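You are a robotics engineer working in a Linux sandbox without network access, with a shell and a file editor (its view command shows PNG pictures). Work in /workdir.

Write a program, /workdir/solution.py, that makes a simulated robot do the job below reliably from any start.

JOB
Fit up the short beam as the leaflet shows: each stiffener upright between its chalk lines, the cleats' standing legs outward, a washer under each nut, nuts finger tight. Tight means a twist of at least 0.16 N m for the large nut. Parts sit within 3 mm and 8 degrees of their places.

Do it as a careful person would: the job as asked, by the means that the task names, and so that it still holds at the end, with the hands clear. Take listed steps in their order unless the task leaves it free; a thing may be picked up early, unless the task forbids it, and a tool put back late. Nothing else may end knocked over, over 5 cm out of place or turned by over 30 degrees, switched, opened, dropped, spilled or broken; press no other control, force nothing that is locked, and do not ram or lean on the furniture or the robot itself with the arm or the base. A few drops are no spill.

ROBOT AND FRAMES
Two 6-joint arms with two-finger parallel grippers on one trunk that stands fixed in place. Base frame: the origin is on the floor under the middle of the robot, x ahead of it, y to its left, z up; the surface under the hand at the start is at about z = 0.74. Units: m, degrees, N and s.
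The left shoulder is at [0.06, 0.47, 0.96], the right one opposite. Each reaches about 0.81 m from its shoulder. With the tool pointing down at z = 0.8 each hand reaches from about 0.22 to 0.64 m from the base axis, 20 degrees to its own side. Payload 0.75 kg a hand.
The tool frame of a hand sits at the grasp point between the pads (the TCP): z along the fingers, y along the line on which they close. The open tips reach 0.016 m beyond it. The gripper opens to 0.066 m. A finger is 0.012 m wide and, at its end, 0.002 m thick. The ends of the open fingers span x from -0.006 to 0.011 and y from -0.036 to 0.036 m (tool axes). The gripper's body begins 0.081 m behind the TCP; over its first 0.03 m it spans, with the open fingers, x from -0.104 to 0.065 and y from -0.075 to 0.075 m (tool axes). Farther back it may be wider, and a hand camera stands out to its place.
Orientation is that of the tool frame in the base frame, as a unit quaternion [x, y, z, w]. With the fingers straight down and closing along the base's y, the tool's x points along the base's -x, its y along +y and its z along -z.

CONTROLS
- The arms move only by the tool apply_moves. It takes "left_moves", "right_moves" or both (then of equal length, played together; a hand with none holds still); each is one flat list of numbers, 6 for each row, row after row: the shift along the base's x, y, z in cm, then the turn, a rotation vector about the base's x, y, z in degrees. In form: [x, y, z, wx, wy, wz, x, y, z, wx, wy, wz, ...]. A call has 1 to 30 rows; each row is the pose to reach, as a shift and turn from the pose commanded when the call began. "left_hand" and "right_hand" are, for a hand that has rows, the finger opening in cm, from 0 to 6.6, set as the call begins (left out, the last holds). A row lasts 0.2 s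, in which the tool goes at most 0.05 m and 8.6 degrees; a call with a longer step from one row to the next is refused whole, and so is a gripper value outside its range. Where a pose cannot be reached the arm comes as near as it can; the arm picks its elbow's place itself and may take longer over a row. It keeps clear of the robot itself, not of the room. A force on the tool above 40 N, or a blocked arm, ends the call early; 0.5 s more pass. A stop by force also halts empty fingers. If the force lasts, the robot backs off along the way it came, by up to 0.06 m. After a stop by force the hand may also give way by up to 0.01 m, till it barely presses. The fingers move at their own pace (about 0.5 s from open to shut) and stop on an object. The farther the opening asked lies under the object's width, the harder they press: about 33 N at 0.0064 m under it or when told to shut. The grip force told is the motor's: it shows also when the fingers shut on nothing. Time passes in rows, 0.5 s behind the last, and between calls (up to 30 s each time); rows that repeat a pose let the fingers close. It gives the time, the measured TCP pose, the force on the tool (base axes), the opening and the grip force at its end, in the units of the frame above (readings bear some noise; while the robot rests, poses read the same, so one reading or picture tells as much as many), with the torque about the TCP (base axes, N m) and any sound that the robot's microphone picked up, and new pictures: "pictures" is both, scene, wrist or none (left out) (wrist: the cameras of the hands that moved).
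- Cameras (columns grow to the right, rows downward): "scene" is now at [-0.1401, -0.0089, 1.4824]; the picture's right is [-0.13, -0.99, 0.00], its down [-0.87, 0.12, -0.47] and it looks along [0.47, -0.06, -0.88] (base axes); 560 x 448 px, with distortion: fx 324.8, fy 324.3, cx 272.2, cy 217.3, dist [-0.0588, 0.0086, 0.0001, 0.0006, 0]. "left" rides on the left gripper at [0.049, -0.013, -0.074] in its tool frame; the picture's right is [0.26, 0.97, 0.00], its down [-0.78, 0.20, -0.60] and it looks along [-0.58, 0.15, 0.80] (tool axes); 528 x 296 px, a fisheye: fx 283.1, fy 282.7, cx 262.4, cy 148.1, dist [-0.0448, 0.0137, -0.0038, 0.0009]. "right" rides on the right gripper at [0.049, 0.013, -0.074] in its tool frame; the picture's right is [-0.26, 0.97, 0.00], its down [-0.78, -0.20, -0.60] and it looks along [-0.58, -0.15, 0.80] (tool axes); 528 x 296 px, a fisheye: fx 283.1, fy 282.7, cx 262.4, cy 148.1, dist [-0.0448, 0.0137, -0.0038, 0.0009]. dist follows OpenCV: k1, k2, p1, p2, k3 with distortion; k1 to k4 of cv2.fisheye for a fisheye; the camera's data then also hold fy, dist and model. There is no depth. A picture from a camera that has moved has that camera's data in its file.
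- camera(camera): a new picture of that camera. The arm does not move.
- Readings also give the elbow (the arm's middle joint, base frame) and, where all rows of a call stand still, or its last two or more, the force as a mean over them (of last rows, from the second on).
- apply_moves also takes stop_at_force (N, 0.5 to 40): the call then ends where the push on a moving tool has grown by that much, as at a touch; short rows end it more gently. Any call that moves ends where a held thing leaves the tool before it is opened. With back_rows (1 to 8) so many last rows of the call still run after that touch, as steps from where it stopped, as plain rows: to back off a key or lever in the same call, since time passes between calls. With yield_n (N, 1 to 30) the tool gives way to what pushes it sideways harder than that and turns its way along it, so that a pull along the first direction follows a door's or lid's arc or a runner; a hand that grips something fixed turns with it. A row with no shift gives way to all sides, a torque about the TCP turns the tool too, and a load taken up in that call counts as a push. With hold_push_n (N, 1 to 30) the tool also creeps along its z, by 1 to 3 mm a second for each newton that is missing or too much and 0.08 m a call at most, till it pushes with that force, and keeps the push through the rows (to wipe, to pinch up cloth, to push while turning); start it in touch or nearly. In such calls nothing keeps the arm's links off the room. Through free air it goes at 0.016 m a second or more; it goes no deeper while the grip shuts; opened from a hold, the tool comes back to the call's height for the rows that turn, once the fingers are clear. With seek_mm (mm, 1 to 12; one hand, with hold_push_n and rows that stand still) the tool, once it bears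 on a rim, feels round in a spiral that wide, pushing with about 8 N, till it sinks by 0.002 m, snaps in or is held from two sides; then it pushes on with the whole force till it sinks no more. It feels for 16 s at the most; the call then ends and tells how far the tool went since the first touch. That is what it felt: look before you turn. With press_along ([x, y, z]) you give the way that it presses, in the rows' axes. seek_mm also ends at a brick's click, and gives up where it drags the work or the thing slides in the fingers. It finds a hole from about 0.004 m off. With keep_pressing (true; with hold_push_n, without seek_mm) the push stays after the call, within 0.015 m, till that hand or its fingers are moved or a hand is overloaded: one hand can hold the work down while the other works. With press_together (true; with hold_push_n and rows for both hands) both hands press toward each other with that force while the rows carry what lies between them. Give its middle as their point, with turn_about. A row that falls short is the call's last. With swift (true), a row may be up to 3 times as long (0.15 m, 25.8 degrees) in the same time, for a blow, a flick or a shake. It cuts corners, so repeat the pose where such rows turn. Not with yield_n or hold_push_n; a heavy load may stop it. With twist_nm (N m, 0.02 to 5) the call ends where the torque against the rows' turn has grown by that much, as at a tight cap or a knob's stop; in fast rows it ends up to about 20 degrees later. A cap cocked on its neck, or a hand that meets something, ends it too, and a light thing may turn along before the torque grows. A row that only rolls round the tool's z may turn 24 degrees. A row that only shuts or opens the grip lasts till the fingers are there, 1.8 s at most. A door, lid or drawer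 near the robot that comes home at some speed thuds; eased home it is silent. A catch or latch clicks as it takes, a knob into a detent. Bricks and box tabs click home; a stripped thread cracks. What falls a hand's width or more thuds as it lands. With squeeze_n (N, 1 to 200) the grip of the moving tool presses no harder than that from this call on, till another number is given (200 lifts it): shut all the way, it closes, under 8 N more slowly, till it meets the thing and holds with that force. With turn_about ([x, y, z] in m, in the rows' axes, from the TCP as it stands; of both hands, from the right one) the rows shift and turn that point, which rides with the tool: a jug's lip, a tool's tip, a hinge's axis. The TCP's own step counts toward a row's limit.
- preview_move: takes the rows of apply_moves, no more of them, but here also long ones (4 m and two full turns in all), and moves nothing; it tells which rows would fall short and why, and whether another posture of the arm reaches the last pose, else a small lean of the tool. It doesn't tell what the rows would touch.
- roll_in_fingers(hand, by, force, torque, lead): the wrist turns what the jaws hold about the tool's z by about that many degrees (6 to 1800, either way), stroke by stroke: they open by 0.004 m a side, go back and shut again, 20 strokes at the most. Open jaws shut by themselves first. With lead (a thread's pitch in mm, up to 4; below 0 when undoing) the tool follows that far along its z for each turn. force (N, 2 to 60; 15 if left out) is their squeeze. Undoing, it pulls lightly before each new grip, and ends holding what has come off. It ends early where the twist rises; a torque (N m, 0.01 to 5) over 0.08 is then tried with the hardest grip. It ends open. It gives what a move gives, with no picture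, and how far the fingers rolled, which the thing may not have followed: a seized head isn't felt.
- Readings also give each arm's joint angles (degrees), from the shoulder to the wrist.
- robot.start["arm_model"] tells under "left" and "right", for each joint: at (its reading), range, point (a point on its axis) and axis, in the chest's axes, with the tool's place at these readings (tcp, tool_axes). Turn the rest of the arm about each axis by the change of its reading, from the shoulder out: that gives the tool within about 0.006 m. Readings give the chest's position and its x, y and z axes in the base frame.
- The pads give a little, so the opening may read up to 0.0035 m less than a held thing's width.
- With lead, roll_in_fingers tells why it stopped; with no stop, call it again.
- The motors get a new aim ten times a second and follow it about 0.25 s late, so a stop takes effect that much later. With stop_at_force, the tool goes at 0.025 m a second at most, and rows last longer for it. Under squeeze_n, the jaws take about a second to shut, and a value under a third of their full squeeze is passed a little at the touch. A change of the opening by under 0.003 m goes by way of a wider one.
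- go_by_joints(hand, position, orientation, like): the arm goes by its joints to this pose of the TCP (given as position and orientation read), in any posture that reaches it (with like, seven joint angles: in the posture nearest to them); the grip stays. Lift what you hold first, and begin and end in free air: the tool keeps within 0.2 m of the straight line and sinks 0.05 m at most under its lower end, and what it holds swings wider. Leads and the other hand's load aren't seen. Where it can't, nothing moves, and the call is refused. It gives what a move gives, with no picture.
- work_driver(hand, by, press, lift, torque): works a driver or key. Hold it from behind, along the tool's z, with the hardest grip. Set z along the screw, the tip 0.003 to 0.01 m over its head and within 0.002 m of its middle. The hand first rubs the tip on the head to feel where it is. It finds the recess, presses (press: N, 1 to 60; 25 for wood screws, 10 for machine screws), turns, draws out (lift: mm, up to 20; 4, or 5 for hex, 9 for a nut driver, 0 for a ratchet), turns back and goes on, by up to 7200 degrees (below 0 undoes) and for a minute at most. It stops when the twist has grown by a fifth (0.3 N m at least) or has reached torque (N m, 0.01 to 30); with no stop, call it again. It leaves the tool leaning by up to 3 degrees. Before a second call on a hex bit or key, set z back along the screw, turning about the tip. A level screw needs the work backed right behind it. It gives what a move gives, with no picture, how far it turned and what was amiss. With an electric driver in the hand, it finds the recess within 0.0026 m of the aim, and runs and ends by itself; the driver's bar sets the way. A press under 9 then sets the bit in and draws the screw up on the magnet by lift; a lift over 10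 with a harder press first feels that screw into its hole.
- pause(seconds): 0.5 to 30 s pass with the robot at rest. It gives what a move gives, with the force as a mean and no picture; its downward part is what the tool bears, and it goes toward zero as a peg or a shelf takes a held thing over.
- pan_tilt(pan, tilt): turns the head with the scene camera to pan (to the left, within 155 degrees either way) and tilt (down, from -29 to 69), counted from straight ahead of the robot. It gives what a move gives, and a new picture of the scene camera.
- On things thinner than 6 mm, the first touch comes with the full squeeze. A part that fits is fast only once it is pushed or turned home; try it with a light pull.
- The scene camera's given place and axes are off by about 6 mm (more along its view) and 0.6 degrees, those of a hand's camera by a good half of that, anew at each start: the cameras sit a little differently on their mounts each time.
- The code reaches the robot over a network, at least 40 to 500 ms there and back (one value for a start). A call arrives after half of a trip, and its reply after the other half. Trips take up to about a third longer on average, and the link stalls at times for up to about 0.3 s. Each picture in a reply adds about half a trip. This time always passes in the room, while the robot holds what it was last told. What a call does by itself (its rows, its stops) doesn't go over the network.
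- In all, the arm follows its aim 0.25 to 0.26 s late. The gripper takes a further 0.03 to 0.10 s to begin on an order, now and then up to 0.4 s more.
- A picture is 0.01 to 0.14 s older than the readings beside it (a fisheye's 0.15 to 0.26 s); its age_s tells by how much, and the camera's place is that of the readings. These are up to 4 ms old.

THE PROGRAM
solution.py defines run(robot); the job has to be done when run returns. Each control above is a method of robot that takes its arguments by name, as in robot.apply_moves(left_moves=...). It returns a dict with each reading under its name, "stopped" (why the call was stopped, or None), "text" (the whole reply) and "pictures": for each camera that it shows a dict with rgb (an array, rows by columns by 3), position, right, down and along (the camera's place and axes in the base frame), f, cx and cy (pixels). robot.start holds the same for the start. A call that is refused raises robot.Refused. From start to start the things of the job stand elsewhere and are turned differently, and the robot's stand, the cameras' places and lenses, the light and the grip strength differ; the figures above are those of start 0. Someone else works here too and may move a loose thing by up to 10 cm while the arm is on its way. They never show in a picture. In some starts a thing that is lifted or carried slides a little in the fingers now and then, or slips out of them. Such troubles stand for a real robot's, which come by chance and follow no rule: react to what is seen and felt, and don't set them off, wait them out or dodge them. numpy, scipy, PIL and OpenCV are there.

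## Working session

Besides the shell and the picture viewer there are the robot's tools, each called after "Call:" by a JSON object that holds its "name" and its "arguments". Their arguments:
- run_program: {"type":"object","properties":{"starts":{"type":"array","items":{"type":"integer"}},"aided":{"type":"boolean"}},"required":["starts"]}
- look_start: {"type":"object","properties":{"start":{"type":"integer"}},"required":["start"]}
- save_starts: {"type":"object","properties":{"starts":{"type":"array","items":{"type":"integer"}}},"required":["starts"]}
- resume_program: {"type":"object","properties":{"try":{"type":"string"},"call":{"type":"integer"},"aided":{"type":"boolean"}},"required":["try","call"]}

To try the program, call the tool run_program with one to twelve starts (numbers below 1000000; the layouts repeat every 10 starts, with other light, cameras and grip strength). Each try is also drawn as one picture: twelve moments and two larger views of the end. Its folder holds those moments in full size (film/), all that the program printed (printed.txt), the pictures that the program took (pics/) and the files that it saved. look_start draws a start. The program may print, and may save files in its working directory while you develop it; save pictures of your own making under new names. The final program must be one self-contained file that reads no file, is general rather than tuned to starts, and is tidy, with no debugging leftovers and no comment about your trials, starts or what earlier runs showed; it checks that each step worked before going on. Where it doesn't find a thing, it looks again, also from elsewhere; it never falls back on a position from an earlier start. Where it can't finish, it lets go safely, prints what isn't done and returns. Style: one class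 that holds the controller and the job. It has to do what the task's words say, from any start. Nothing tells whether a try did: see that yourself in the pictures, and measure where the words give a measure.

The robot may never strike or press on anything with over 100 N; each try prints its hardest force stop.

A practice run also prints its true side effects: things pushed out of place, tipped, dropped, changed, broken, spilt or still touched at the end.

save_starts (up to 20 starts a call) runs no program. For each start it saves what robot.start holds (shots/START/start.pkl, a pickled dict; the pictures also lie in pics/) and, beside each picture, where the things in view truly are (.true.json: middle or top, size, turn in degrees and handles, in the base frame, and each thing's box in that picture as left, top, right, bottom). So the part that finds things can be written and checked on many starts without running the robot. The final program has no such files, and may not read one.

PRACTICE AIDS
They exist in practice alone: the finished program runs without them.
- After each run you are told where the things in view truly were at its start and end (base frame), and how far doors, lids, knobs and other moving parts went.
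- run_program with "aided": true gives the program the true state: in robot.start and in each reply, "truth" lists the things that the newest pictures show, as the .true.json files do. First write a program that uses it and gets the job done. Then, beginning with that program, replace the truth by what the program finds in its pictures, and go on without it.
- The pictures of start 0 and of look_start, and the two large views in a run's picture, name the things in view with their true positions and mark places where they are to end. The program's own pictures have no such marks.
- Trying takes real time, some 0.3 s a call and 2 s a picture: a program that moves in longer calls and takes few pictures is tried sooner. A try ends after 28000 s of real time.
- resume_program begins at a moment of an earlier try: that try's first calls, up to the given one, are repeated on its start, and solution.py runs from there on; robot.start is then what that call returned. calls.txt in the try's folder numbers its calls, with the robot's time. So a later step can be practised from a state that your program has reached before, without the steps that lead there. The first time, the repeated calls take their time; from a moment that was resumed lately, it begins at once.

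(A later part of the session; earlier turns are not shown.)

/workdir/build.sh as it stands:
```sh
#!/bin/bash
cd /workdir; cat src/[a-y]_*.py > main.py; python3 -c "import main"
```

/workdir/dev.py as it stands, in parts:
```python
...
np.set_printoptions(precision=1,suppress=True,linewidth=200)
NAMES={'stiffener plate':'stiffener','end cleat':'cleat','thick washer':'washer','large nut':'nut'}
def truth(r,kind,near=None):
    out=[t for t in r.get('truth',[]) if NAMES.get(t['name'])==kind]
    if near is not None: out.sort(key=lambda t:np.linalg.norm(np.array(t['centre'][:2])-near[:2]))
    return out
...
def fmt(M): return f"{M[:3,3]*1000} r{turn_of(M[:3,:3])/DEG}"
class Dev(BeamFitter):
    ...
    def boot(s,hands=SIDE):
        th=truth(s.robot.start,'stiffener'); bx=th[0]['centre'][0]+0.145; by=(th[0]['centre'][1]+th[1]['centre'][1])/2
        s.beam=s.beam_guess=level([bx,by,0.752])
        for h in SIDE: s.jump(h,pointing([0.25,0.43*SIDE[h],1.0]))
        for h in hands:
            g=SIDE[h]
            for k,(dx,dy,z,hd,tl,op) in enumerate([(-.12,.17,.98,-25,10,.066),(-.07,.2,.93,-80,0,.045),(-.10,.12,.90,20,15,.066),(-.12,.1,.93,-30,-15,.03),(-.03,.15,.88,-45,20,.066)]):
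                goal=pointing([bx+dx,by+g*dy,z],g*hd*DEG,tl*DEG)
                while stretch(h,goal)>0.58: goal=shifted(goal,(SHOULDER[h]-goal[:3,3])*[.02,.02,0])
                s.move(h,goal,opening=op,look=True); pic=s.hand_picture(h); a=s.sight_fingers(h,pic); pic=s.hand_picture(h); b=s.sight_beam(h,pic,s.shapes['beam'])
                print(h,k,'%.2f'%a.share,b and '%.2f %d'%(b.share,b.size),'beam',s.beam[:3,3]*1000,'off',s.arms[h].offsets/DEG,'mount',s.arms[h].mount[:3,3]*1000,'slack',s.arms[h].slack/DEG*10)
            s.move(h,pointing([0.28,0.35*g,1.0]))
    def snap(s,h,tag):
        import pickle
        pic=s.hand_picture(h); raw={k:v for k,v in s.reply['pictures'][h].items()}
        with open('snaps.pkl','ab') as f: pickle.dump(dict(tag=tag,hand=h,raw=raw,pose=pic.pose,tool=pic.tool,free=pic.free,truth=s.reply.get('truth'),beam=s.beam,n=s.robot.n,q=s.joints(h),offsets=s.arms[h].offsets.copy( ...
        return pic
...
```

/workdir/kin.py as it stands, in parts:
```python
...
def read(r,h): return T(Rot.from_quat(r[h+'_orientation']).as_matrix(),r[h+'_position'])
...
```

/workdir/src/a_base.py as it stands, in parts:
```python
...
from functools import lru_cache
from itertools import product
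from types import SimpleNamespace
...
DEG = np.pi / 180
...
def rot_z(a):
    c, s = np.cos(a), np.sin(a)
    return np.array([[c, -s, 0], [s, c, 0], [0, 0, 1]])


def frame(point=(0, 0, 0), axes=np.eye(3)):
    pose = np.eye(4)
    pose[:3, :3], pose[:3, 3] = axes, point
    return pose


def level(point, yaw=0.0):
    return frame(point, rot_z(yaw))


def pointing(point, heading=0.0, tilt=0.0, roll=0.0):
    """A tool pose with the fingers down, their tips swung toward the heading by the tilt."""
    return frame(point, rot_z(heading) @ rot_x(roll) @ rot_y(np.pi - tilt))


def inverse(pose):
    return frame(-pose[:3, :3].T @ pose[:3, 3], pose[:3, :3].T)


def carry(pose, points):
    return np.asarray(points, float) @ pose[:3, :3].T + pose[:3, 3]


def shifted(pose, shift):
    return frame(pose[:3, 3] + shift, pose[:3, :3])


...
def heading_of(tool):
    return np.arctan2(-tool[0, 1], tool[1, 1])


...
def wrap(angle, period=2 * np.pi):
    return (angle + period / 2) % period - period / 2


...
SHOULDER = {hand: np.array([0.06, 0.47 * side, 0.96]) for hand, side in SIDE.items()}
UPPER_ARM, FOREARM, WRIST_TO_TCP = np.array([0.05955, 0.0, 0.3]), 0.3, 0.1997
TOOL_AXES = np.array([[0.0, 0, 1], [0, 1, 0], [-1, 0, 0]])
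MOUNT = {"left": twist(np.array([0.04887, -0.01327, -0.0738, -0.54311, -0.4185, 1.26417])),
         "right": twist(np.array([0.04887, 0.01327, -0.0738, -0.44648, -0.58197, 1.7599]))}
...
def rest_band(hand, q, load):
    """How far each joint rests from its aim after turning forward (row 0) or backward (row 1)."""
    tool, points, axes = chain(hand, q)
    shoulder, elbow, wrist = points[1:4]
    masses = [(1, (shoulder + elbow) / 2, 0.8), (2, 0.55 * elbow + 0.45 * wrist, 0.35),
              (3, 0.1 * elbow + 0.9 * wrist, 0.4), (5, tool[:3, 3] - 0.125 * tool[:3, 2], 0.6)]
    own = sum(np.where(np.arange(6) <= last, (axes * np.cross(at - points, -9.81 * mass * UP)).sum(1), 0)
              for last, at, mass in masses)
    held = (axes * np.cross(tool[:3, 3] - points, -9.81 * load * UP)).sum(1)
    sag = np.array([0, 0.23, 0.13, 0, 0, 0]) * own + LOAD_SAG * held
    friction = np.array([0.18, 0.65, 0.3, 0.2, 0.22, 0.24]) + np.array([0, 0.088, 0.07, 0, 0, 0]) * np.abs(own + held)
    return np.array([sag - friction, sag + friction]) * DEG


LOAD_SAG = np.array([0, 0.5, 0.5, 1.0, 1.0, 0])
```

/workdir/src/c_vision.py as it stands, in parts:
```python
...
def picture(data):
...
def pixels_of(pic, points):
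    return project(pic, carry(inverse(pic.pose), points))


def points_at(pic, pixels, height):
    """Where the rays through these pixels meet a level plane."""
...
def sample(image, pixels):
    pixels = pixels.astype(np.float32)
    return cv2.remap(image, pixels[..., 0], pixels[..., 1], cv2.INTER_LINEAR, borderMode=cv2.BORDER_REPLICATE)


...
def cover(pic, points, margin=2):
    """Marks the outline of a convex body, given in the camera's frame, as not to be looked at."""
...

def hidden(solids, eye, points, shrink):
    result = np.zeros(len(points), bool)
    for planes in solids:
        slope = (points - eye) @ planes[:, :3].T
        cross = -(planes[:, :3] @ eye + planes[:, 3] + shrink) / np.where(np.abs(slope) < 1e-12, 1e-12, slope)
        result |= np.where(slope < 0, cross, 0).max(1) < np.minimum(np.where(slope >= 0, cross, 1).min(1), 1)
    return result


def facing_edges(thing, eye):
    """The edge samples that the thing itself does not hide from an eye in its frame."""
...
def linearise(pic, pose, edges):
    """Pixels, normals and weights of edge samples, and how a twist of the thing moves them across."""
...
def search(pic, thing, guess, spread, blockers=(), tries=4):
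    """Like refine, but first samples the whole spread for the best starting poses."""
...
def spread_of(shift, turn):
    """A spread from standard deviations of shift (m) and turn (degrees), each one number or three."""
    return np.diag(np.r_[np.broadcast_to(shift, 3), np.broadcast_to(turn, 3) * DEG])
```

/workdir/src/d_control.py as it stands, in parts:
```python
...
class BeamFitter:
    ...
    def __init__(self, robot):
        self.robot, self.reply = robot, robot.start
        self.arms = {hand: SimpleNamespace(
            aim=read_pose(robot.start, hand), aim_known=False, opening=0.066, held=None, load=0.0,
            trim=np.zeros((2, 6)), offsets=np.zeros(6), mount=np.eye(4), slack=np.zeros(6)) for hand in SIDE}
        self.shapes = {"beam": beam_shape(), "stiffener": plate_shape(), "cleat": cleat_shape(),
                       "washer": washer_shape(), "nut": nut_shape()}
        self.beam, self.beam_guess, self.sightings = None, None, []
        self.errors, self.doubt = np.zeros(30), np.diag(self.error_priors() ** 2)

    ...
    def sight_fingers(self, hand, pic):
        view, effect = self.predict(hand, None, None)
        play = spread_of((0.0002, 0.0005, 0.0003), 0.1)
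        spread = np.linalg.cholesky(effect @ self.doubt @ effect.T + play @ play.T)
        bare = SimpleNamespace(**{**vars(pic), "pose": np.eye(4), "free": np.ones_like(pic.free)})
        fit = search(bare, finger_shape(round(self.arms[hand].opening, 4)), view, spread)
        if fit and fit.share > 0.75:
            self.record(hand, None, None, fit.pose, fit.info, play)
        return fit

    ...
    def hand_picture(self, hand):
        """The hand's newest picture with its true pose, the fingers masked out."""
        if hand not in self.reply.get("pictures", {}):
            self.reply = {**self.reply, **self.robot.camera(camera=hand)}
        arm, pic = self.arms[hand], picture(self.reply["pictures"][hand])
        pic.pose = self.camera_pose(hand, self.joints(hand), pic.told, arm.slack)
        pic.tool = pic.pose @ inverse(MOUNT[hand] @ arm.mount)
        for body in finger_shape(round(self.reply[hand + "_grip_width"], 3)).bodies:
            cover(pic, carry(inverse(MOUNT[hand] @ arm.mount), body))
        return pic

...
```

View /workdir/v/a.png

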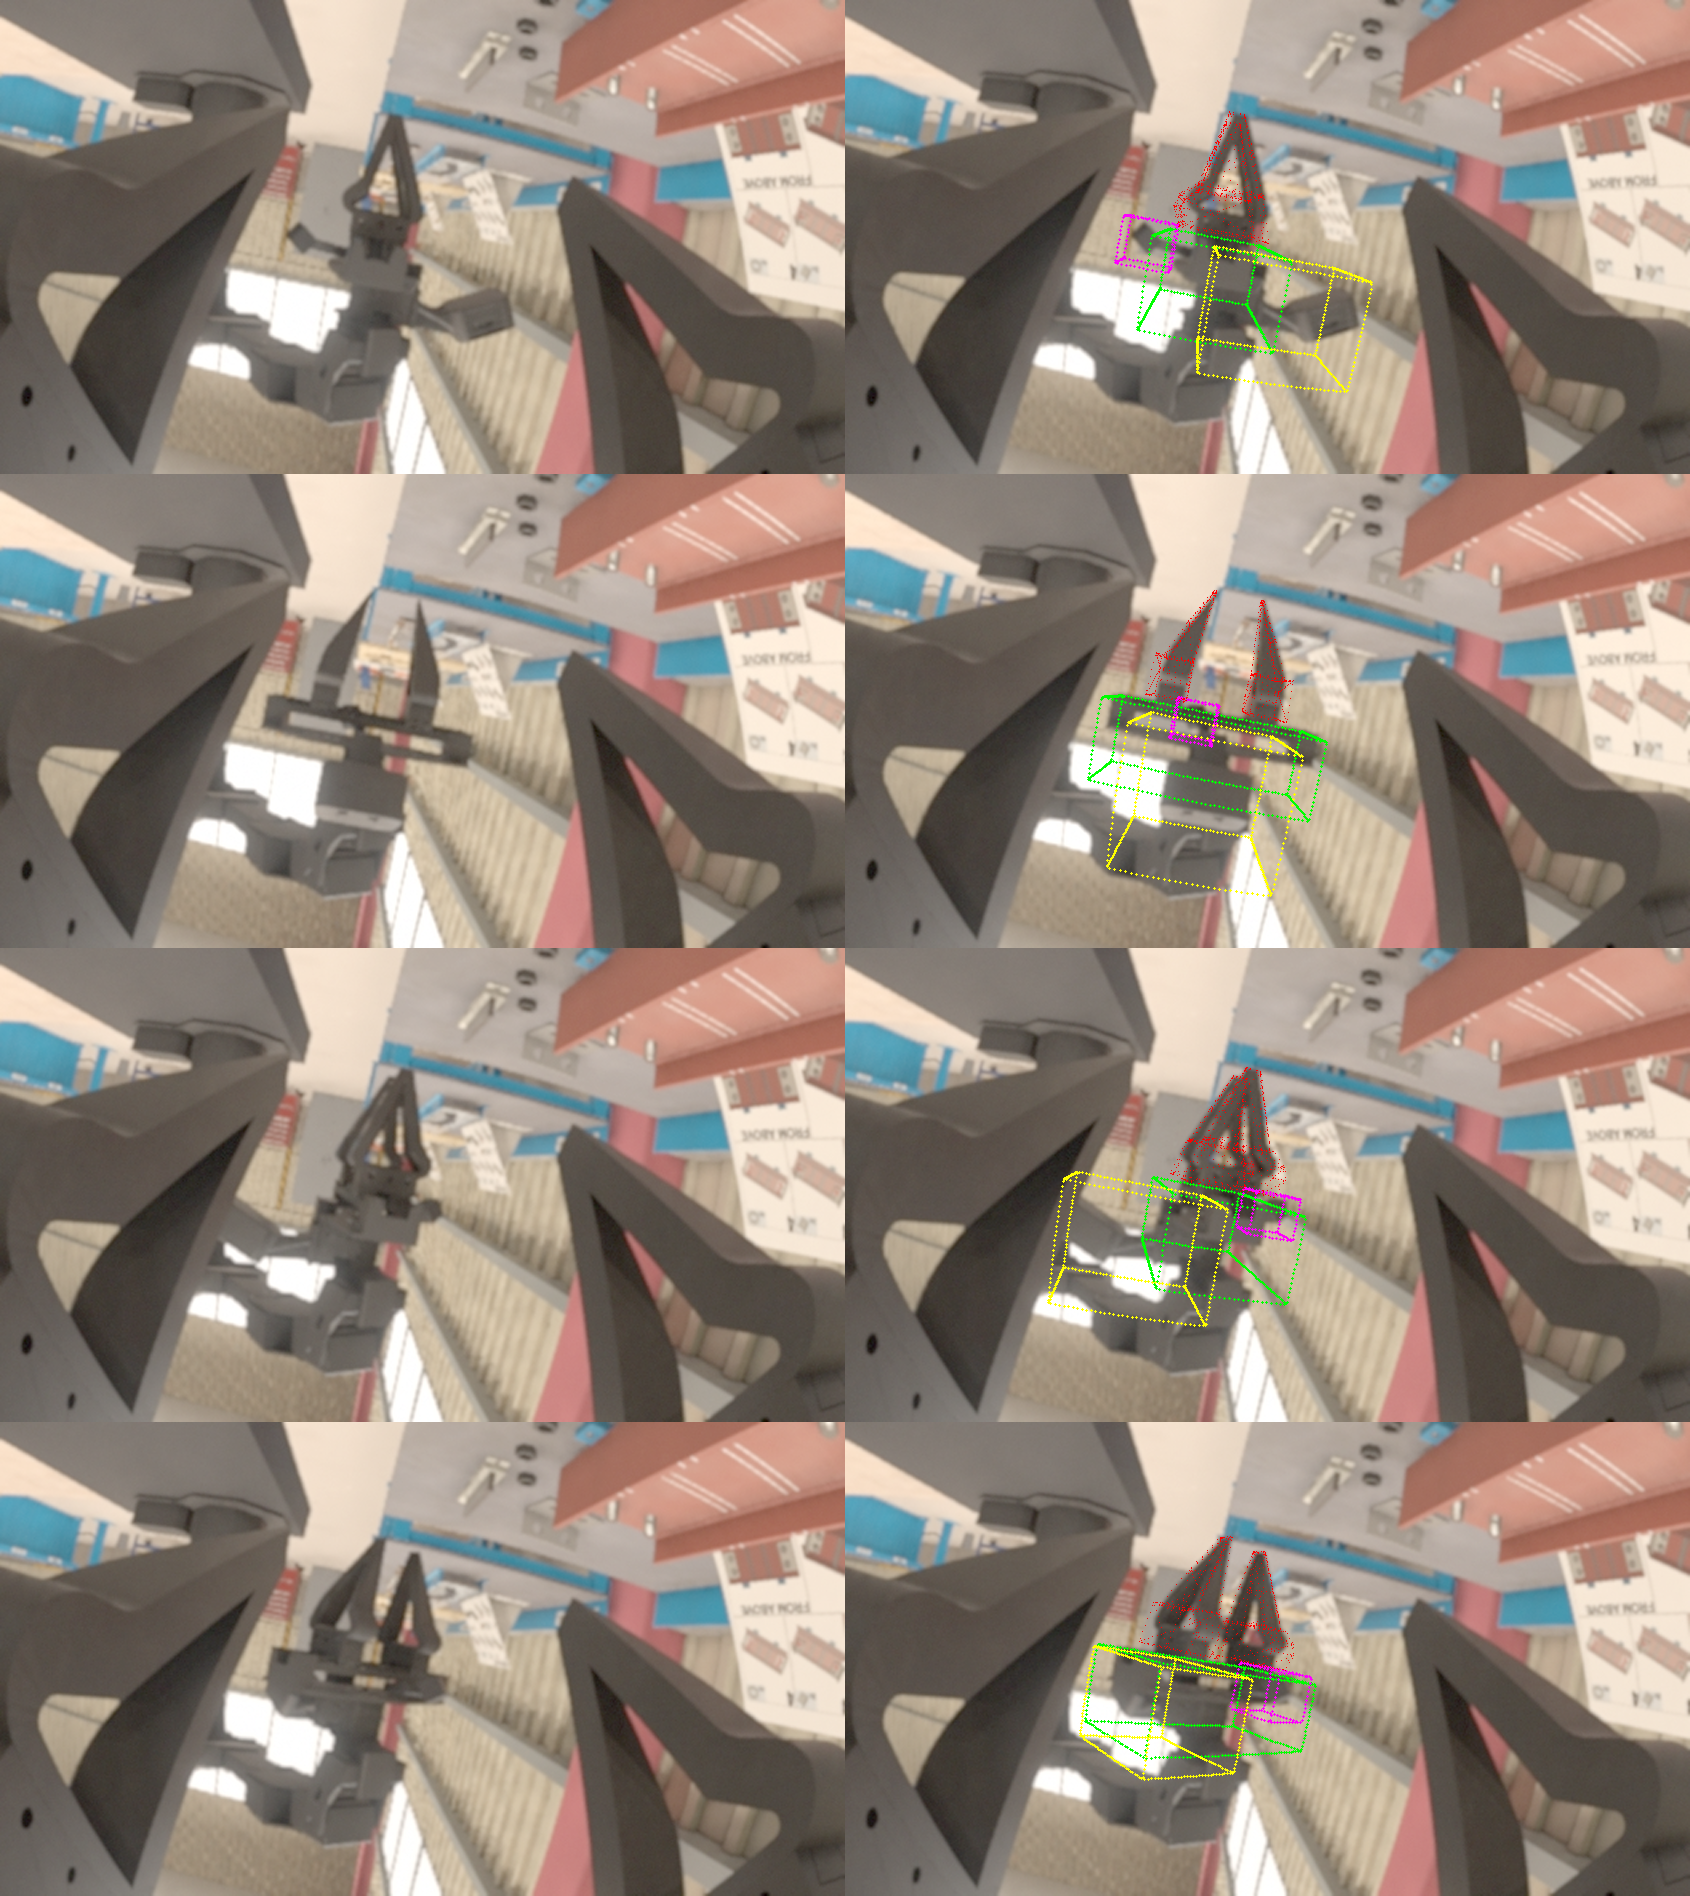

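```bash
cd /workdir && cp -r src src_old && python3 - <<'EOF'
import re
a=open('src/a_base.py').read()
a=a.replace("from itertools import product","from itertools import permutations, product")
a=a.replace('''    sag = np.array([0, 0.23, 0.13, 0, 0, 0]) * own + LOAD_SAG * held
''','''    sag = np.array([0, 0.23, 0.13, 0, 0, 0]) * own + np.array([0, 0.23, 0.25, 0.5, 0.5, 0]) * held
''')
a=a[:a.index("\n\nLOAD_SAG")]
a+='''

def to_polar(hand, tool):
    """A tool pose as the wrist's radius and bearing from the shoulder, height, heading from the bearing, tilt, roll."""
    x, y, _ = tool[:3, 3] - tool[:3, 2] * WRIST_TO_TCP - SHOULDER[hand]
    bearing, axes = np.arctan2(y, x), tool[:3, :3]
    return np.array([np.hypot(x, y), bearing, tool[2, 3], wrap(heading_of(tool) - bearing),
                     np.arctan2(-axes[2, 0], -axes[2, 2]), np.arcsin(axes[2, 1])])


def from_polar(hand, polar):
    """The pose for these polar values, drawn in toward the shoulder where it is out of reach."""
    radius, bearing, height, heading, tilt, roll = polar
    tool = pointing((0, 0, height), bearing + heading, tilt, roll)
    wrist = tool[:3, 3] - tool[:3, 2] * WRIST_TO_TCP - SHOULDER[hand]
    radius = min(radius, np.sqrt(REACH ** 2 - wrist[2] ** 2))
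    return shifted(tool, (radius * rot_z(bearing)[:, 0] - wrist) * (1, 1, 0))
'''
a=a.replace("UPPER_ARM, FOREARM, WRIST_TO_TCP = np.array([0.05955, 0.0, 0.3]), 0.3, 0.1997","UPPER_ARM, FOREARM, WRIST_TO_TCP, REACH = np.array([0.05955, 0.0, 0.3]), 0.3, 0.1997, 0.6")
open('src/a_base.py','w').write(a)
EOF
cat > src/b_shapes.py <<'EOF'


# ---------------------------------------------------------------- shapes of the things
# An edge is a table of samples: place (3), step to the next sample (3), is-a-bright-line, weight.
# A solid is a convex body with its planes and corners. A post is a cylinder, whose outline depends on the view.

def line(a, b, step=0.003, bright=False, weight=1.0):
    a, b = np.array(a, float), np.array(b, float)
    count = max(2, round(np.linalg.norm(b - a) / step))
    places = a + np.outer((np.arange(count) + 0.5) / count, b - a)
    return np.c_[places, np.tile(np.r_[(b - a) / count, bright, weight], (count, 1))]


def path(corners, closed=False, **style):
    corners = list(corners) + [corners[0]] * closed
    return np.vstack([line(a, b, **style) for a, b in zip(corners, corners[1:])])


def ring(centre, radius, count=24, axes=(0, 1), weight=1.0):
    angle = (np.arange(count) + 0.5) * 2 * np.pi / count
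    u, v = np.eye(3)[list(axes)]
    out = np.outer(np.cos(angle), u) + np.outer(np.sin(angle), v)
    ahead = np.outer(-np.sin(angle), u) + np.outer(np.cos(angle), v)
    return np.c_[np.array(centre) + radius * out, ahead * radius * 2 * np.pi / count, np.tile([0, weight], (count, 1))]


def solid(planes, corners):
    return SimpleNamespace(planes=planes, corners=corners, low=corners.min(0), high=corners.max(0))


def hull(corners):
    body = ConvexHull(np.array(corners, float))
    distinct = np.unique(np.round(body.equations, 6), axis=0, return_index=True)[1]
    return solid(body.equations[distinct], body.points[body.vertices])


def box(low, high):
    return hull(list(product(*zip(low, high))))


def drum(x, y, radius, low, high):
    return hull([(x + radius * np.cos(a), y + radius * np.sin(a), z)
                 for a in np.arange(16) * np.pi / 8 for z in (low, high)])


def rectangle(half_x, half_y, z):
    return [(-half_x, -half_y, z), (half_x, -half_y, z), (half_x, half_y, z), (-half_x, half_y, z)]


def wire(body, step):
    """Points along the edges of a solid."""
    faces = ConvexHull(body.corners).simplices
    pairs = {tuple(sorted((face[i], face[i - 1]))) for face in faces for i in range(3)}
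    return np.vstack([body.corners] + [line(*body.corners[list(pair)], step)[:, :3] for pair in sorted(pairs)])


def shape(edges=(), solids=(), posts=(), step=None):
    """With a step, the shape also gets points to test against the solids of others."""
    return SimpleNamespace(edges=np.vstack([np.zeros((0, 8)), *edges]), solids=list(solids), posts=list(posts),
                           points=np.vstack([wire(body, step) for body in solids]) if step else None)


def placed(thing, pose):
    return [solid(body.planes @ inverse(pose), carry(pose, body.corners)) for body in thing.solids]


def outside(body, points):
    """How far the nearest of these points lies outside a solid."""
    return (points @ body.planes[:, :3].T + body.planes[:, 3]).max(1).min(initial=np.inf)


def clearance(thing, pose, solids, enough=0.012):
    points, back, least = carry(pose, thing.points), inverse(pose), enough
    low, high = points.min(0) - enough, points.max(0) + enough
    for body in solids:
        if (body.low < high).all() and (body.high > low).all():
            corners = carry(back, body.corners)
            least = min(least, outside(body, points[points[:, 2] < body.high[2] + enough]),
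                        *(outside(own, corners) for own in thing.solids))
    return least


# The beam's frame lies under its middle, on the bearers, with y along it.
BENCH_Z, BEARER, FLANGE_TOP, WEB_TOP, STUD_TOP = 0.74, 0.012, 0.082, 0.0435, 0.0684
HALF_LENGTH, HALF_OUTER, HALF_INNER = 0.2, 0.08, 0.0726
STUD_X, STUD_Y, CHALK_Y = 0.028, 0.15, 0.045


def beam_shape():
    end, outer, inner, fillet = HALF_LENGTH, HALF_OUTER, HALF_INNER, 0.0053
    edges, posts = [], []
    solids = [box((-inner, -end, FLANGE_TOP - WEB_TOP), (inner, end, WEB_TOP))]
    for a in (-1, 1):
        solids += [box((a * inner, -end, 0), (a * outer, end, FLANGE_TOP)),
                   box((-0.1, a * 0.08, -BEARER), (0.1, a * 0.12, 0))]
        for x, z, weight in ((outer, FLANGE_TOP, 1), (inner, FLANGE_TOP, 1), (outer, 0, 0.5),
                             (inner, WEB_TOP + fillet, 0.5)):
            edges.append(line((a * x, -end, z), (a * x, end, z), 0.004, weight=weight))
        edges.append(line((-0.066, a * end, WEB_TOP), (0.066, a * end, WEB_TOP)))
        for b in (-1, 1):
            chalk, x, y = a * CHALK_Y + b * 0.0075, a * STUD_X, b * STUD_Y
            edges += [line((a * outer, b * end, 0), (a * outer, b * end, FLANGE_TOP)),
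                      line((a * inner, b * end, WEB_TOP + fillet), (a * inner, b * end, FLANGE_TOP)),
                      line((-0.06, chalk, WEB_TOP), (0.06, chalk, WEB_TOP), bright=True),
                      line((a * inner, chalk, FLANGE_TOP), (a * outer, chalk, FLANGE_TOP), bright=True),
                      path([(a * 0.083, b * 0.08, 0), (a * 0.1, b * 0.08, 0), (a * 0.1, b * 0.12, 0),
                            (a * 0.083, b * 0.12, 0)], weight=0.4),
                      ring((x, y, STUD_TOP), 0.00592, weight=2)]
            solids.append(drum(x, y, 0.008, WEB_TOP, STUD_TOP - 0.001))
            posts.append((np.array([x, y, WEB_TOP]), np.array([x, y, STUD_TOP - 0.002]), 0.008))
    return shape(edges, solids, posts)


# The frame of any other thing lies in the middle of its underside.
PLATE_HALF, PLATE_THICK, PLATE_TALL = 0.072, 0.008, 0.038
CLEAT_BACK, CLEAT_HALF, CLEAT_TALL, CLEAT_THICK, CLEAT_HOLE_X = 0.0375, 0.055, 0.05, 0.006, -0.0125
WASHER_RADIUS, WASHER_THICK = 0.015, 0.004
NUT_FLATS, NUT_TALL, PITCH = 0.024, 0.013, 0.002
SLOT_Z, PEG_Z, PEGS_X = 0.003, 0.016, (np.arange(4) - 1.5) * 0.054


def plate_shape(snipe=0.008):
    a, b, top = PLATE_HALF, PLATE_THICK / 2, PLATE_TALL
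    profile = [(-a, top), (-a, snipe), (snipe - a, 0), (a - snipe, 0), (a, snipe), (a, top)]
    edges = [path([(x, y, z) for x, z in profile], closed=True) for y in (-b, b)]
    edges += [line((x, -b, top), (x, b, top), 0.0015, weight=2) for x in (-a, a)]
    return shape(edges, [hull([(x, y, z) for x, z in profile for y in (-b, b)])], step=0.005)


def cleat_shape(bore=0.0089, hole_z=0.0314):
    """The standing leg is at the +x end."""
    back, half, tall, thick = CLEAT_BACK, CLEAT_HALF, CLEAT_TALL, CLEAT_THICK
    profile = [(-back, 0), (-back, thick), (back - thick, thick), (back - thick, tall), (back, tall), (back, 0)]
    edges = [path([(x, y, z) for x, z in profile], closed=True) for y in (-half, half)]
    edges += [line((x, -half, z), (x, half, z), weight=0.6 if z == 0 else 1) for x, z in profile]
    for y in (-STUD_X, STUD_X):
        edges.append(ring((CLEAT_HOLE_X, y, thick), bore, weight=2))
        edges += [ring((x, y, hole_z), bore, axes=(1, 2), weight=0.6) for x in (back - thick, back)]
    legs = [box((-back, -half, 0), (back, half, thick)), box((back - thick, -half, 0), (back, half, tall))]
    return shape(edges, legs, step=0.005)


def washer_shape(bore=0.0086):
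    top = WASHER_THICK
    return shape([ring((0, 0, top), WASHER_RADIUS, 40), ring((0, 0, top), bore, 28),
                  ring((0, 0, 0), WASHER_RADIUS, 40, weight=0.7)], [drum(0, 0, WASHER_RADIUS, 0, top)], step=0.02)


def nut_shape(bore=0.0075, bevel=0.0012):
    """A flat faces along x."""
    corners = [(NUT_FLATS / np.sqrt(3) * np.cos(a), NUT_FLATS / np.sqrt(3) * np.sin(a))
               for a in (np.arange(6) + 0.5) * np.pi / 3]
    low, high = bevel / 2, NUT_TALL - bevel / 2
    edges = [path([(x, y, z) for x, y in corners], closed=True, step=0.002) for z in (low, high)]
    edges += [line((x, y, low), (x, y, high), 0.002) for x, y in corners]
    edges.append(ring((0, 0, NUT_TALL), bore, weight=0.6))
    return shape(edges, [hull([(x, y, z) for x, y in corners for z in (low, high)])], step=0.007)


def lugs(start, end, half):
    return [path([(a * start, -half, 0.0013), (a * end, -half, 0.0013), (a * end, half, 0.0013),
                  (a * start, half, 0.0013)]) for a in (-1, 1)]


def holder_shape(long=0.0807, half=0.0152, top=0.012):
    edges = [path(rectangle(long, half, top), closed=True), *lugs(long, 0.0947, half)]
    edges += [line((-long, y, 0), (long, y, 0), weight=0.5) for y in (-half, half)]
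    return shape(edges, [box((-long, -half, 0), (long, half, top)), box((-0.095, -half, 0), (0.095, half, 0.002))])


def rack_shape(long=0.1, half=0.0165, top=0.004):
    edges = [path(rectangle(long, half, top), closed=True), *lugs(long, 0.1145, half)]
    edges += [ring((x, 0, PEG_Z + WASHER_THICK), 0.008, 12) for x in PEGS_X]
    posts = [drum(x, 0, 0.0115, top, PEG_Z) for x in PEGS_X]
    return shape(edges, [box((-0.115, -half, 0), (0.115, half, top))] + posts)


def leaflet_shape(half=0.21, foot=-0.0965, head=0.037, top=0.265):
    """The sheet leans back toward +x."""
    sheet = [(foot, -half, 0), (head, -half, top), (head, half, top), (foot, half, 0)]
    return shape([path(sheet, closed=True, step=0.006)], [hull(sheet + [(0.1, -0.1, 0), (0.1, 0.1, 0)])])


SHAPES = {"beam": beam_shape(), "holder": holder_shape(), "rack": rack_shape(), "leaflet": leaflet_shape(),
          "stiffener": plate_shape(), "cleat": cleat_shape(), "washer": washer_shape(), "nut": nut_shape()}
PERIOD = {"beam": 180, "holder": 180, "rack": 180, "leaflet": 360, "stiffener": 180, "cleat": 360, "washer": 10,
          "nut": 60}
PLATFORM = box((-0.3, -0.7, 0.7), (0.184, 0.7, 0.862))


# The hand in the tool frame; a finger's y counts outward from the jaw's face.
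TIP = 0.016


def on_finger(points, side, opening):
    return np.array([(x, side * (opening / 2 + y), z) for x, y, z in points])


@lru_cache(maxsize=64)
def finger_shape(opening):
    """The fingers as the hand's camera sees them."""
    far_edge = [(-0.0009, 0.0001, 0.014), (-0.0103, 0.0027, -0.012), (-0.0204, 0.0055, -0.04)]
    back_edge = [(0.01, 0.003, 0.014), (0.0125, 0.0087, 0.001), (0.0151, 0.0144, -0.012), (0.0184, 0.021, -0.028)]
    tip_edge = [(0.0104, 0, 0.0162), (-0.0001, -0.0001, 0.016)]
    window_edge = [(0.0037, 0.00185, -0.0026), (0.0115, 0.0061, -0.0435)]
    blade = tip_edge + far_edge + back_edge + [(0.0104, 0.002, TIP), (0, 0.002, TIP), (-0.0103, 0.0144, -0.012),
                                               (0.021, 0.0257, -0.04), (0.0204, 0.0055, -0.038),
                                               (-0.0204, 0.0257, -0.04)]
    heel = [(x, y, z) for x, z in ((0.021, -0.039), (0.031, -0.048), (0.033, -0.056), (0.028, -0.068),
                                   (-0.029, -0.068), (-0.0204, -0.039)) for y in (0.0055, 0.031)]
    edges, bodies = [], []
    for side in (-1, 1):
        edges += [path(on_finger(tip_edge, side, opening), step=0.0013, weight=2)]
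        edges += [path(on_finger(points, side, opening), step=0.002) for points in (far_edge, back_edge, window_edge)]
        bodies += [wire(hull(on_finger(points, side, opening)), 0.005) for points in (blade, heel)]
    return shape(edges), bodies


@lru_cache(maxsize=64)
def hand_shape(hand, opening):
    """The room that the hand takes: fingers, rail, camera, housing and wrist."""
    outline = ((-0.006, TIP, 0, 0.002), (0.011, TIP, 0, 0.002), (-0.022, -0.04, 0.004, 0.026),
               (0.032, -0.049, 0.005, 0.028), (-0.025, -0.08, 0.005, 0.03), (0.028, -0.08, 0.005, 0.03))
    finger = [(x, y, z) for x, z, *sides in outline for y in sides]
    camera = [(x, MOUNT[hand][1, 3] * 1.15 + y, z) for y in (-0.01, 0.01)
              for x, z in ((0.02, -0.085), (0.053, -0.071), (0.066, -0.082), (0.06, -0.097), (0.02, -0.105))]
    solids = [hull(on_finger(finger, side, opening)) for side in (-1, 1)]
    solids += [hull(camera), box((-0.024, -0.075, -0.11), (0.024, 0.075, -0.078)),
               box((-0.104, -0.035, -0.135), (-0.02, 0.035, -0.095)), box((-0.035, -0.035, -0.23), (0.035, 0.035, -0.1))]
    return shape(solids=solids, step=0.007)
EOF
python3 - <<'EOF'
c=open('/workdir/src/c_vision.py').read()
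c=c.replace('''def hidden(solids, eye, points, shrink):
    result = np.zeros(len(points), bool)
    for planes in solids:
''','''def cover_solids(pic, solids, margin=2):
    for body in solids:
        cover(pic, carry(inverse(pic.pose), wire(body, 0.02)), margin)


def hidden(solids, eye, points, shrink):
    result = np.zeros(len(points), bool)
    for planes in (body.planes for body in solids):
''')
c+='''

def edge_field(pic):
    """The edges' directions as doubled angles, so that blurring keeps them; nothing where the picture is covered."""
    gx, gy = (cv2.Sobel(pic.rgb, cv2.CV_32F, *way, scale=1 / 8) for way in ((1, 0), (0, 1)))
    xx, yy, xy = (gx * gx).mean(2), (gy * gy).mean(2), (gx * gy).mean(2)
    return np.dstack([xx - yy, 2 * xy]) * (pic.free / (xx + yy + 9))[..., None]


def hunt(pic, field, thing, centre, yaws, half):
    """Tries a thing all over a level square round a pose, at each further yaw. Gives (match, pose), best first."""
    distance = np.linalg.norm(centre[:3, 3] - pic.pose[:3, 3])
    step = max(np.ptp(thing.edges[:, :2]) / 25, 1.3 * distance / pic.focal[0], half / 14)
    blur = 0.55 * step * pic.focal[0] / distance
    field = cv2.GaussianBlur(field, (0, 0), blur) * np.hypot(blur, 1)
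    shifts = np.array(list(product(np.arange(-(half // step), half // step + 1) * step, repeat=2)), np.float32)
    results = []
    for yaw in yaws:
        pose = frame(centre[:3, 3], rot_z(yaw) @ centre[:3, :3])
        edges = facing_edges(thing, (inverse(pose) @ pic.pose)[:3, 3])
        edges = edges[::len(edges) // 90 + 1]
        pixels, normals, weight, _ = linearise(pic, pose, edges)
        points = carry(pose, edges[:, :3])
        slope = np.array([(pixels_of(pic, points + 0.001 * way) - pixels).ravel() / 0.001 for way in np.eye(3)[:2]])
        track = (shifts @ slope.astype(np.float32)).reshape(len(shifts), -1, 2) + pixels.astype(np.float32)
        seen = cv2.remap(field, track, None, cv2.INTER_LINEAR).reshape(len(shifts), -1)
        doubled = np.c_[normals[:, 0] ** 2 - normals[:, 1] ** 2, 2 * normals.prod(1)] * weight[:, None]
        match = seen @ doubled.ravel() / weight.sum()
        results.append((match.max(), shifted(pose, np.r_[shifts[match.argmax()], 0])))
    return sorted(results, key=lambda result: -result[0])


def yaws_of(kind, within=180):
    """The turns to try for a thing, close enough that one of them fits its outline."""
    span = min(PERIOD[kind], 2 * within)
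    count = int(np.ceil(span / (10 if kind in ("cleat", "washer", "nut") else 5)))
    return (np.arange(count) - count // 2) * span / count * DEG


def polish(pic, thing, pose, blockers=(), height=0.0006):
    """Refines a resting thing's pose from what hunt found."""
    return search(pic, thing, pose, spread_of((0.002, 0.002, height), (0.2, 0.2, 3)), blockers, tries=2)


def scan(pic, kind, base, tiles, half):
    """Fits of a thing all over the square tiles round these points, best first."""
    thing, field = SHAPES[kind], edge_field(pic)
    energy = cv2.integral(np.maximum(np.linalg.norm(field, axis=2) - 0.3, 0))
    size, found = np.ptp(thing.edges[:, :2]), []
    for tile, pixel in zip(tiles, pixels_of(pic, tiles)):
        scale = pic.focal[0] / np.linalg.norm(tile - pic.pose[:3, 3])
        reach = (half + size / 2) * scale
        (x0, y0), (x1, y1) = np.clip([pixel - reach, pixel + reach], 0, pic.free.shape[::-1]).astype(int)
        if energy[y1, x1] - energy[y0, x1] - energy[y1, x0] + energy[y0, x0] > 0.7 * size * scale:
            found += hunt(pic, field, thing, shifted(base, tile), yaws_of(kind), half)[:3]
    found.sort(key=lambda result: -result[0])
    fits = [polish(pic, thing, pose) for match, pose in found[:18] if match > 0.12]
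    return sorted(filter(None, fits), key=lambda fit: -fit.value)


def darkness(pic, pose):
    """A nut's brightness against that of its surroundings."""
    own, around = (np.median(sample(pic.rgb, pixels_of(pic, carry(pose, ring((0, 0, z), radius)[:, :3]))[None]).max(2))
                   for z, radius in ((NUT_TALL, 0.01), (0, 0.03)))
    return own / around
'''
open('/workdir/src/c_vision.py','w').write(c)
d=open('/workdir/src/d_control.py').read()
d=d.replace('''        self.shapes = {"beam": beam_shape(), "stiffener": plate_shape(), "cleat": cleat_shape(),
                       "washer": washer_shape(), "nut": nut_shape()}
''','')
d=d.replace("finger_shape(round(self.arms[hand].opening, 4))","finger_shape(round(self.arms[hand].opening, 4))[0]").replace('3)).bodies','3))[1]')
open('/workdir/src/d_control.py','w').write(d)
EOF
sed -i "s/s.shapes\[/SHAPES[/" dev.py; ./build.sh
cat > t1.py <<'EOF'
from dev import *
import pickle
def load(k):
    r=pickle.load(open(f'runs/007_start{k}/scene.pkl','rb')); return picture(r['pictures']['scene']),r
ims=[]
for k in range(20,30):
    t0=time.time(); pic,r=load(k); th=truth(r,'stiffener'); B=level([th[0]['centre'][0]+.145,(th[0]['centre'][1]+th[1]['centre'][1])/2,.752])
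    red,green,blue=np.moveaxis(pic.rgb,2,0)
    mask=cv2.morphologyEx(((red>1.4*green)&(green>0.85*blue)&(red>50)).astype(np.uint8),cv2.MORPH_CLOSE,np.ones((3,3)))
    mask=cv2.morphologyEx(mask,cv2.MORPH_OPEN,np.ones((7,7)))
    n,lab,st,cen=cv2.connectedComponentsWithStats(mask)
    P=points_at(pic,cen[1:],.80); o=np.argsort(-st[1:,4])[:3]; print(k,B[:2,3]*1000,[(st[1+i,4].item(),np.rint(P[i,:2]*1000).tolist()) for i in o])
    p=P[o[0]]; h=hunt(pic,edge_field(pic),SHAPES['beam'],level([*p[:2],.752]),yaws_of('beam'),.04)
    f=max((search(pic,SHAPES['beam'],q,spread_of((.008,.008,.001),(.1,.1,2))) for _,q in h[:2]),key=lambda f:f.value); print('   ',[round(float(a),2) for a,_ in h[:3]],fmt(f.pose),'%.2f %.2f %d'%(f.share,f.quality,f.size),'%.1fs'%(time.time()-t0))
EOF
python3 t1.py
```

```text
20 [445. -50.] [(12136, [1729.0, -1534.0]), (5672, [434.0, -41.0]), (246, [648.0, -118.0])]
    [0.19, 0.17, 0.1] [ 1755.5 -1509.5   752. ] r[ 0.  -0.  53.8] 0.24 0.17 67 0.4s
21 [495.   0.] [(11416, [1774.0, -1455.0]), (5139, [484.0, 2.0]), (221, [714.0, -139.0])]
    [0.17, 0.13, 0.11] [ 1811.3 -1415.3   752. ] r[-0.   0.  55.5] 0.23 0.16 66 0.4s
22 [495.   0.] [(11627, [1597.0, -1312.0]), (5956, [488.0, 9.0]), (276, [676.0, -171.0])]
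    [0.2, 0.09, 0.09] [ 1628.2 -1280.4   752. ] r[ 0.  -0.  55.4] 0.26 0.13 81 0.4s
23 [445. -50.] [(11003, [1506.0, -1342.0]), (6682, [448.0, -44.0]), (286, [616.0, -124.0])]
    [0.22, 0.16, 0.1] [ 1517. -1333.   752.] r[ 0.  -0.  53.2] 0.23 0.15 85 0.4s
24 [545.   0.] [(11083, [1429.0, -1151.0]), (6734, [526.0, 3.0]), (331, [728.0, -164.0])]
    [0.22, 0.18, 0.11] [ 1463.3 -1132.7   752. ] r[-0.   0.  56.3] 0.16 0.10 92 0.3s
25 [445. -50.] [(11240, [1444.0, -1301.0]), (7408, [458.0, -61.0]), (169, [861.0, 44.0])]
    [0.24, 0.22, 0.12] [ 1439.2 -1291.9   752. ] r[ 0. -0. 53.] 0.22 0.14 89 0.4s
26 [ 595. -100.] [(9879, [1599.0, -1376.0]), (5632, [582.0, -108.0]), (276, [797.0, -211.0])]
    [0.26, 0.17, 0.13] [ 1595.5 -1349.4   752. ] r[-0.   0.  54.2] 0.19 0.18 82 0.4s
27 [595. -50.] [(9871, [1893.0, -1530.0]), (4372, [589.0, -54.0]), (214, [837.0, -225.0])]
    [0.12, 0.08, 0.08] [ 1927.1 -1496.    752. ] r[ 0.   0.  49.7] 0.09 0.06 63 0.4s
28 [595.   0.] [(10133, [1538.0, -1188.0]), (5677, [566.0, -1.0]), (286, [777.0, -114.0])]
    [0.26, 0.25, 0.12] [ 1567.4 -1161.    752. ] r[-0.   0.  58.1] 0.19 0.17 86 0.4s
29 [495.  50.] [(11645, [1459.0, -1151.0]), (7013, [492.0, 53.0]), (292, [721.0, -76.0])]
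    [0.2, 0.16, 0.09] [ 1493.3 -1115.7   752. ] r[-0.   0.  56.8] 0.16 0.10 89 0.4s
```

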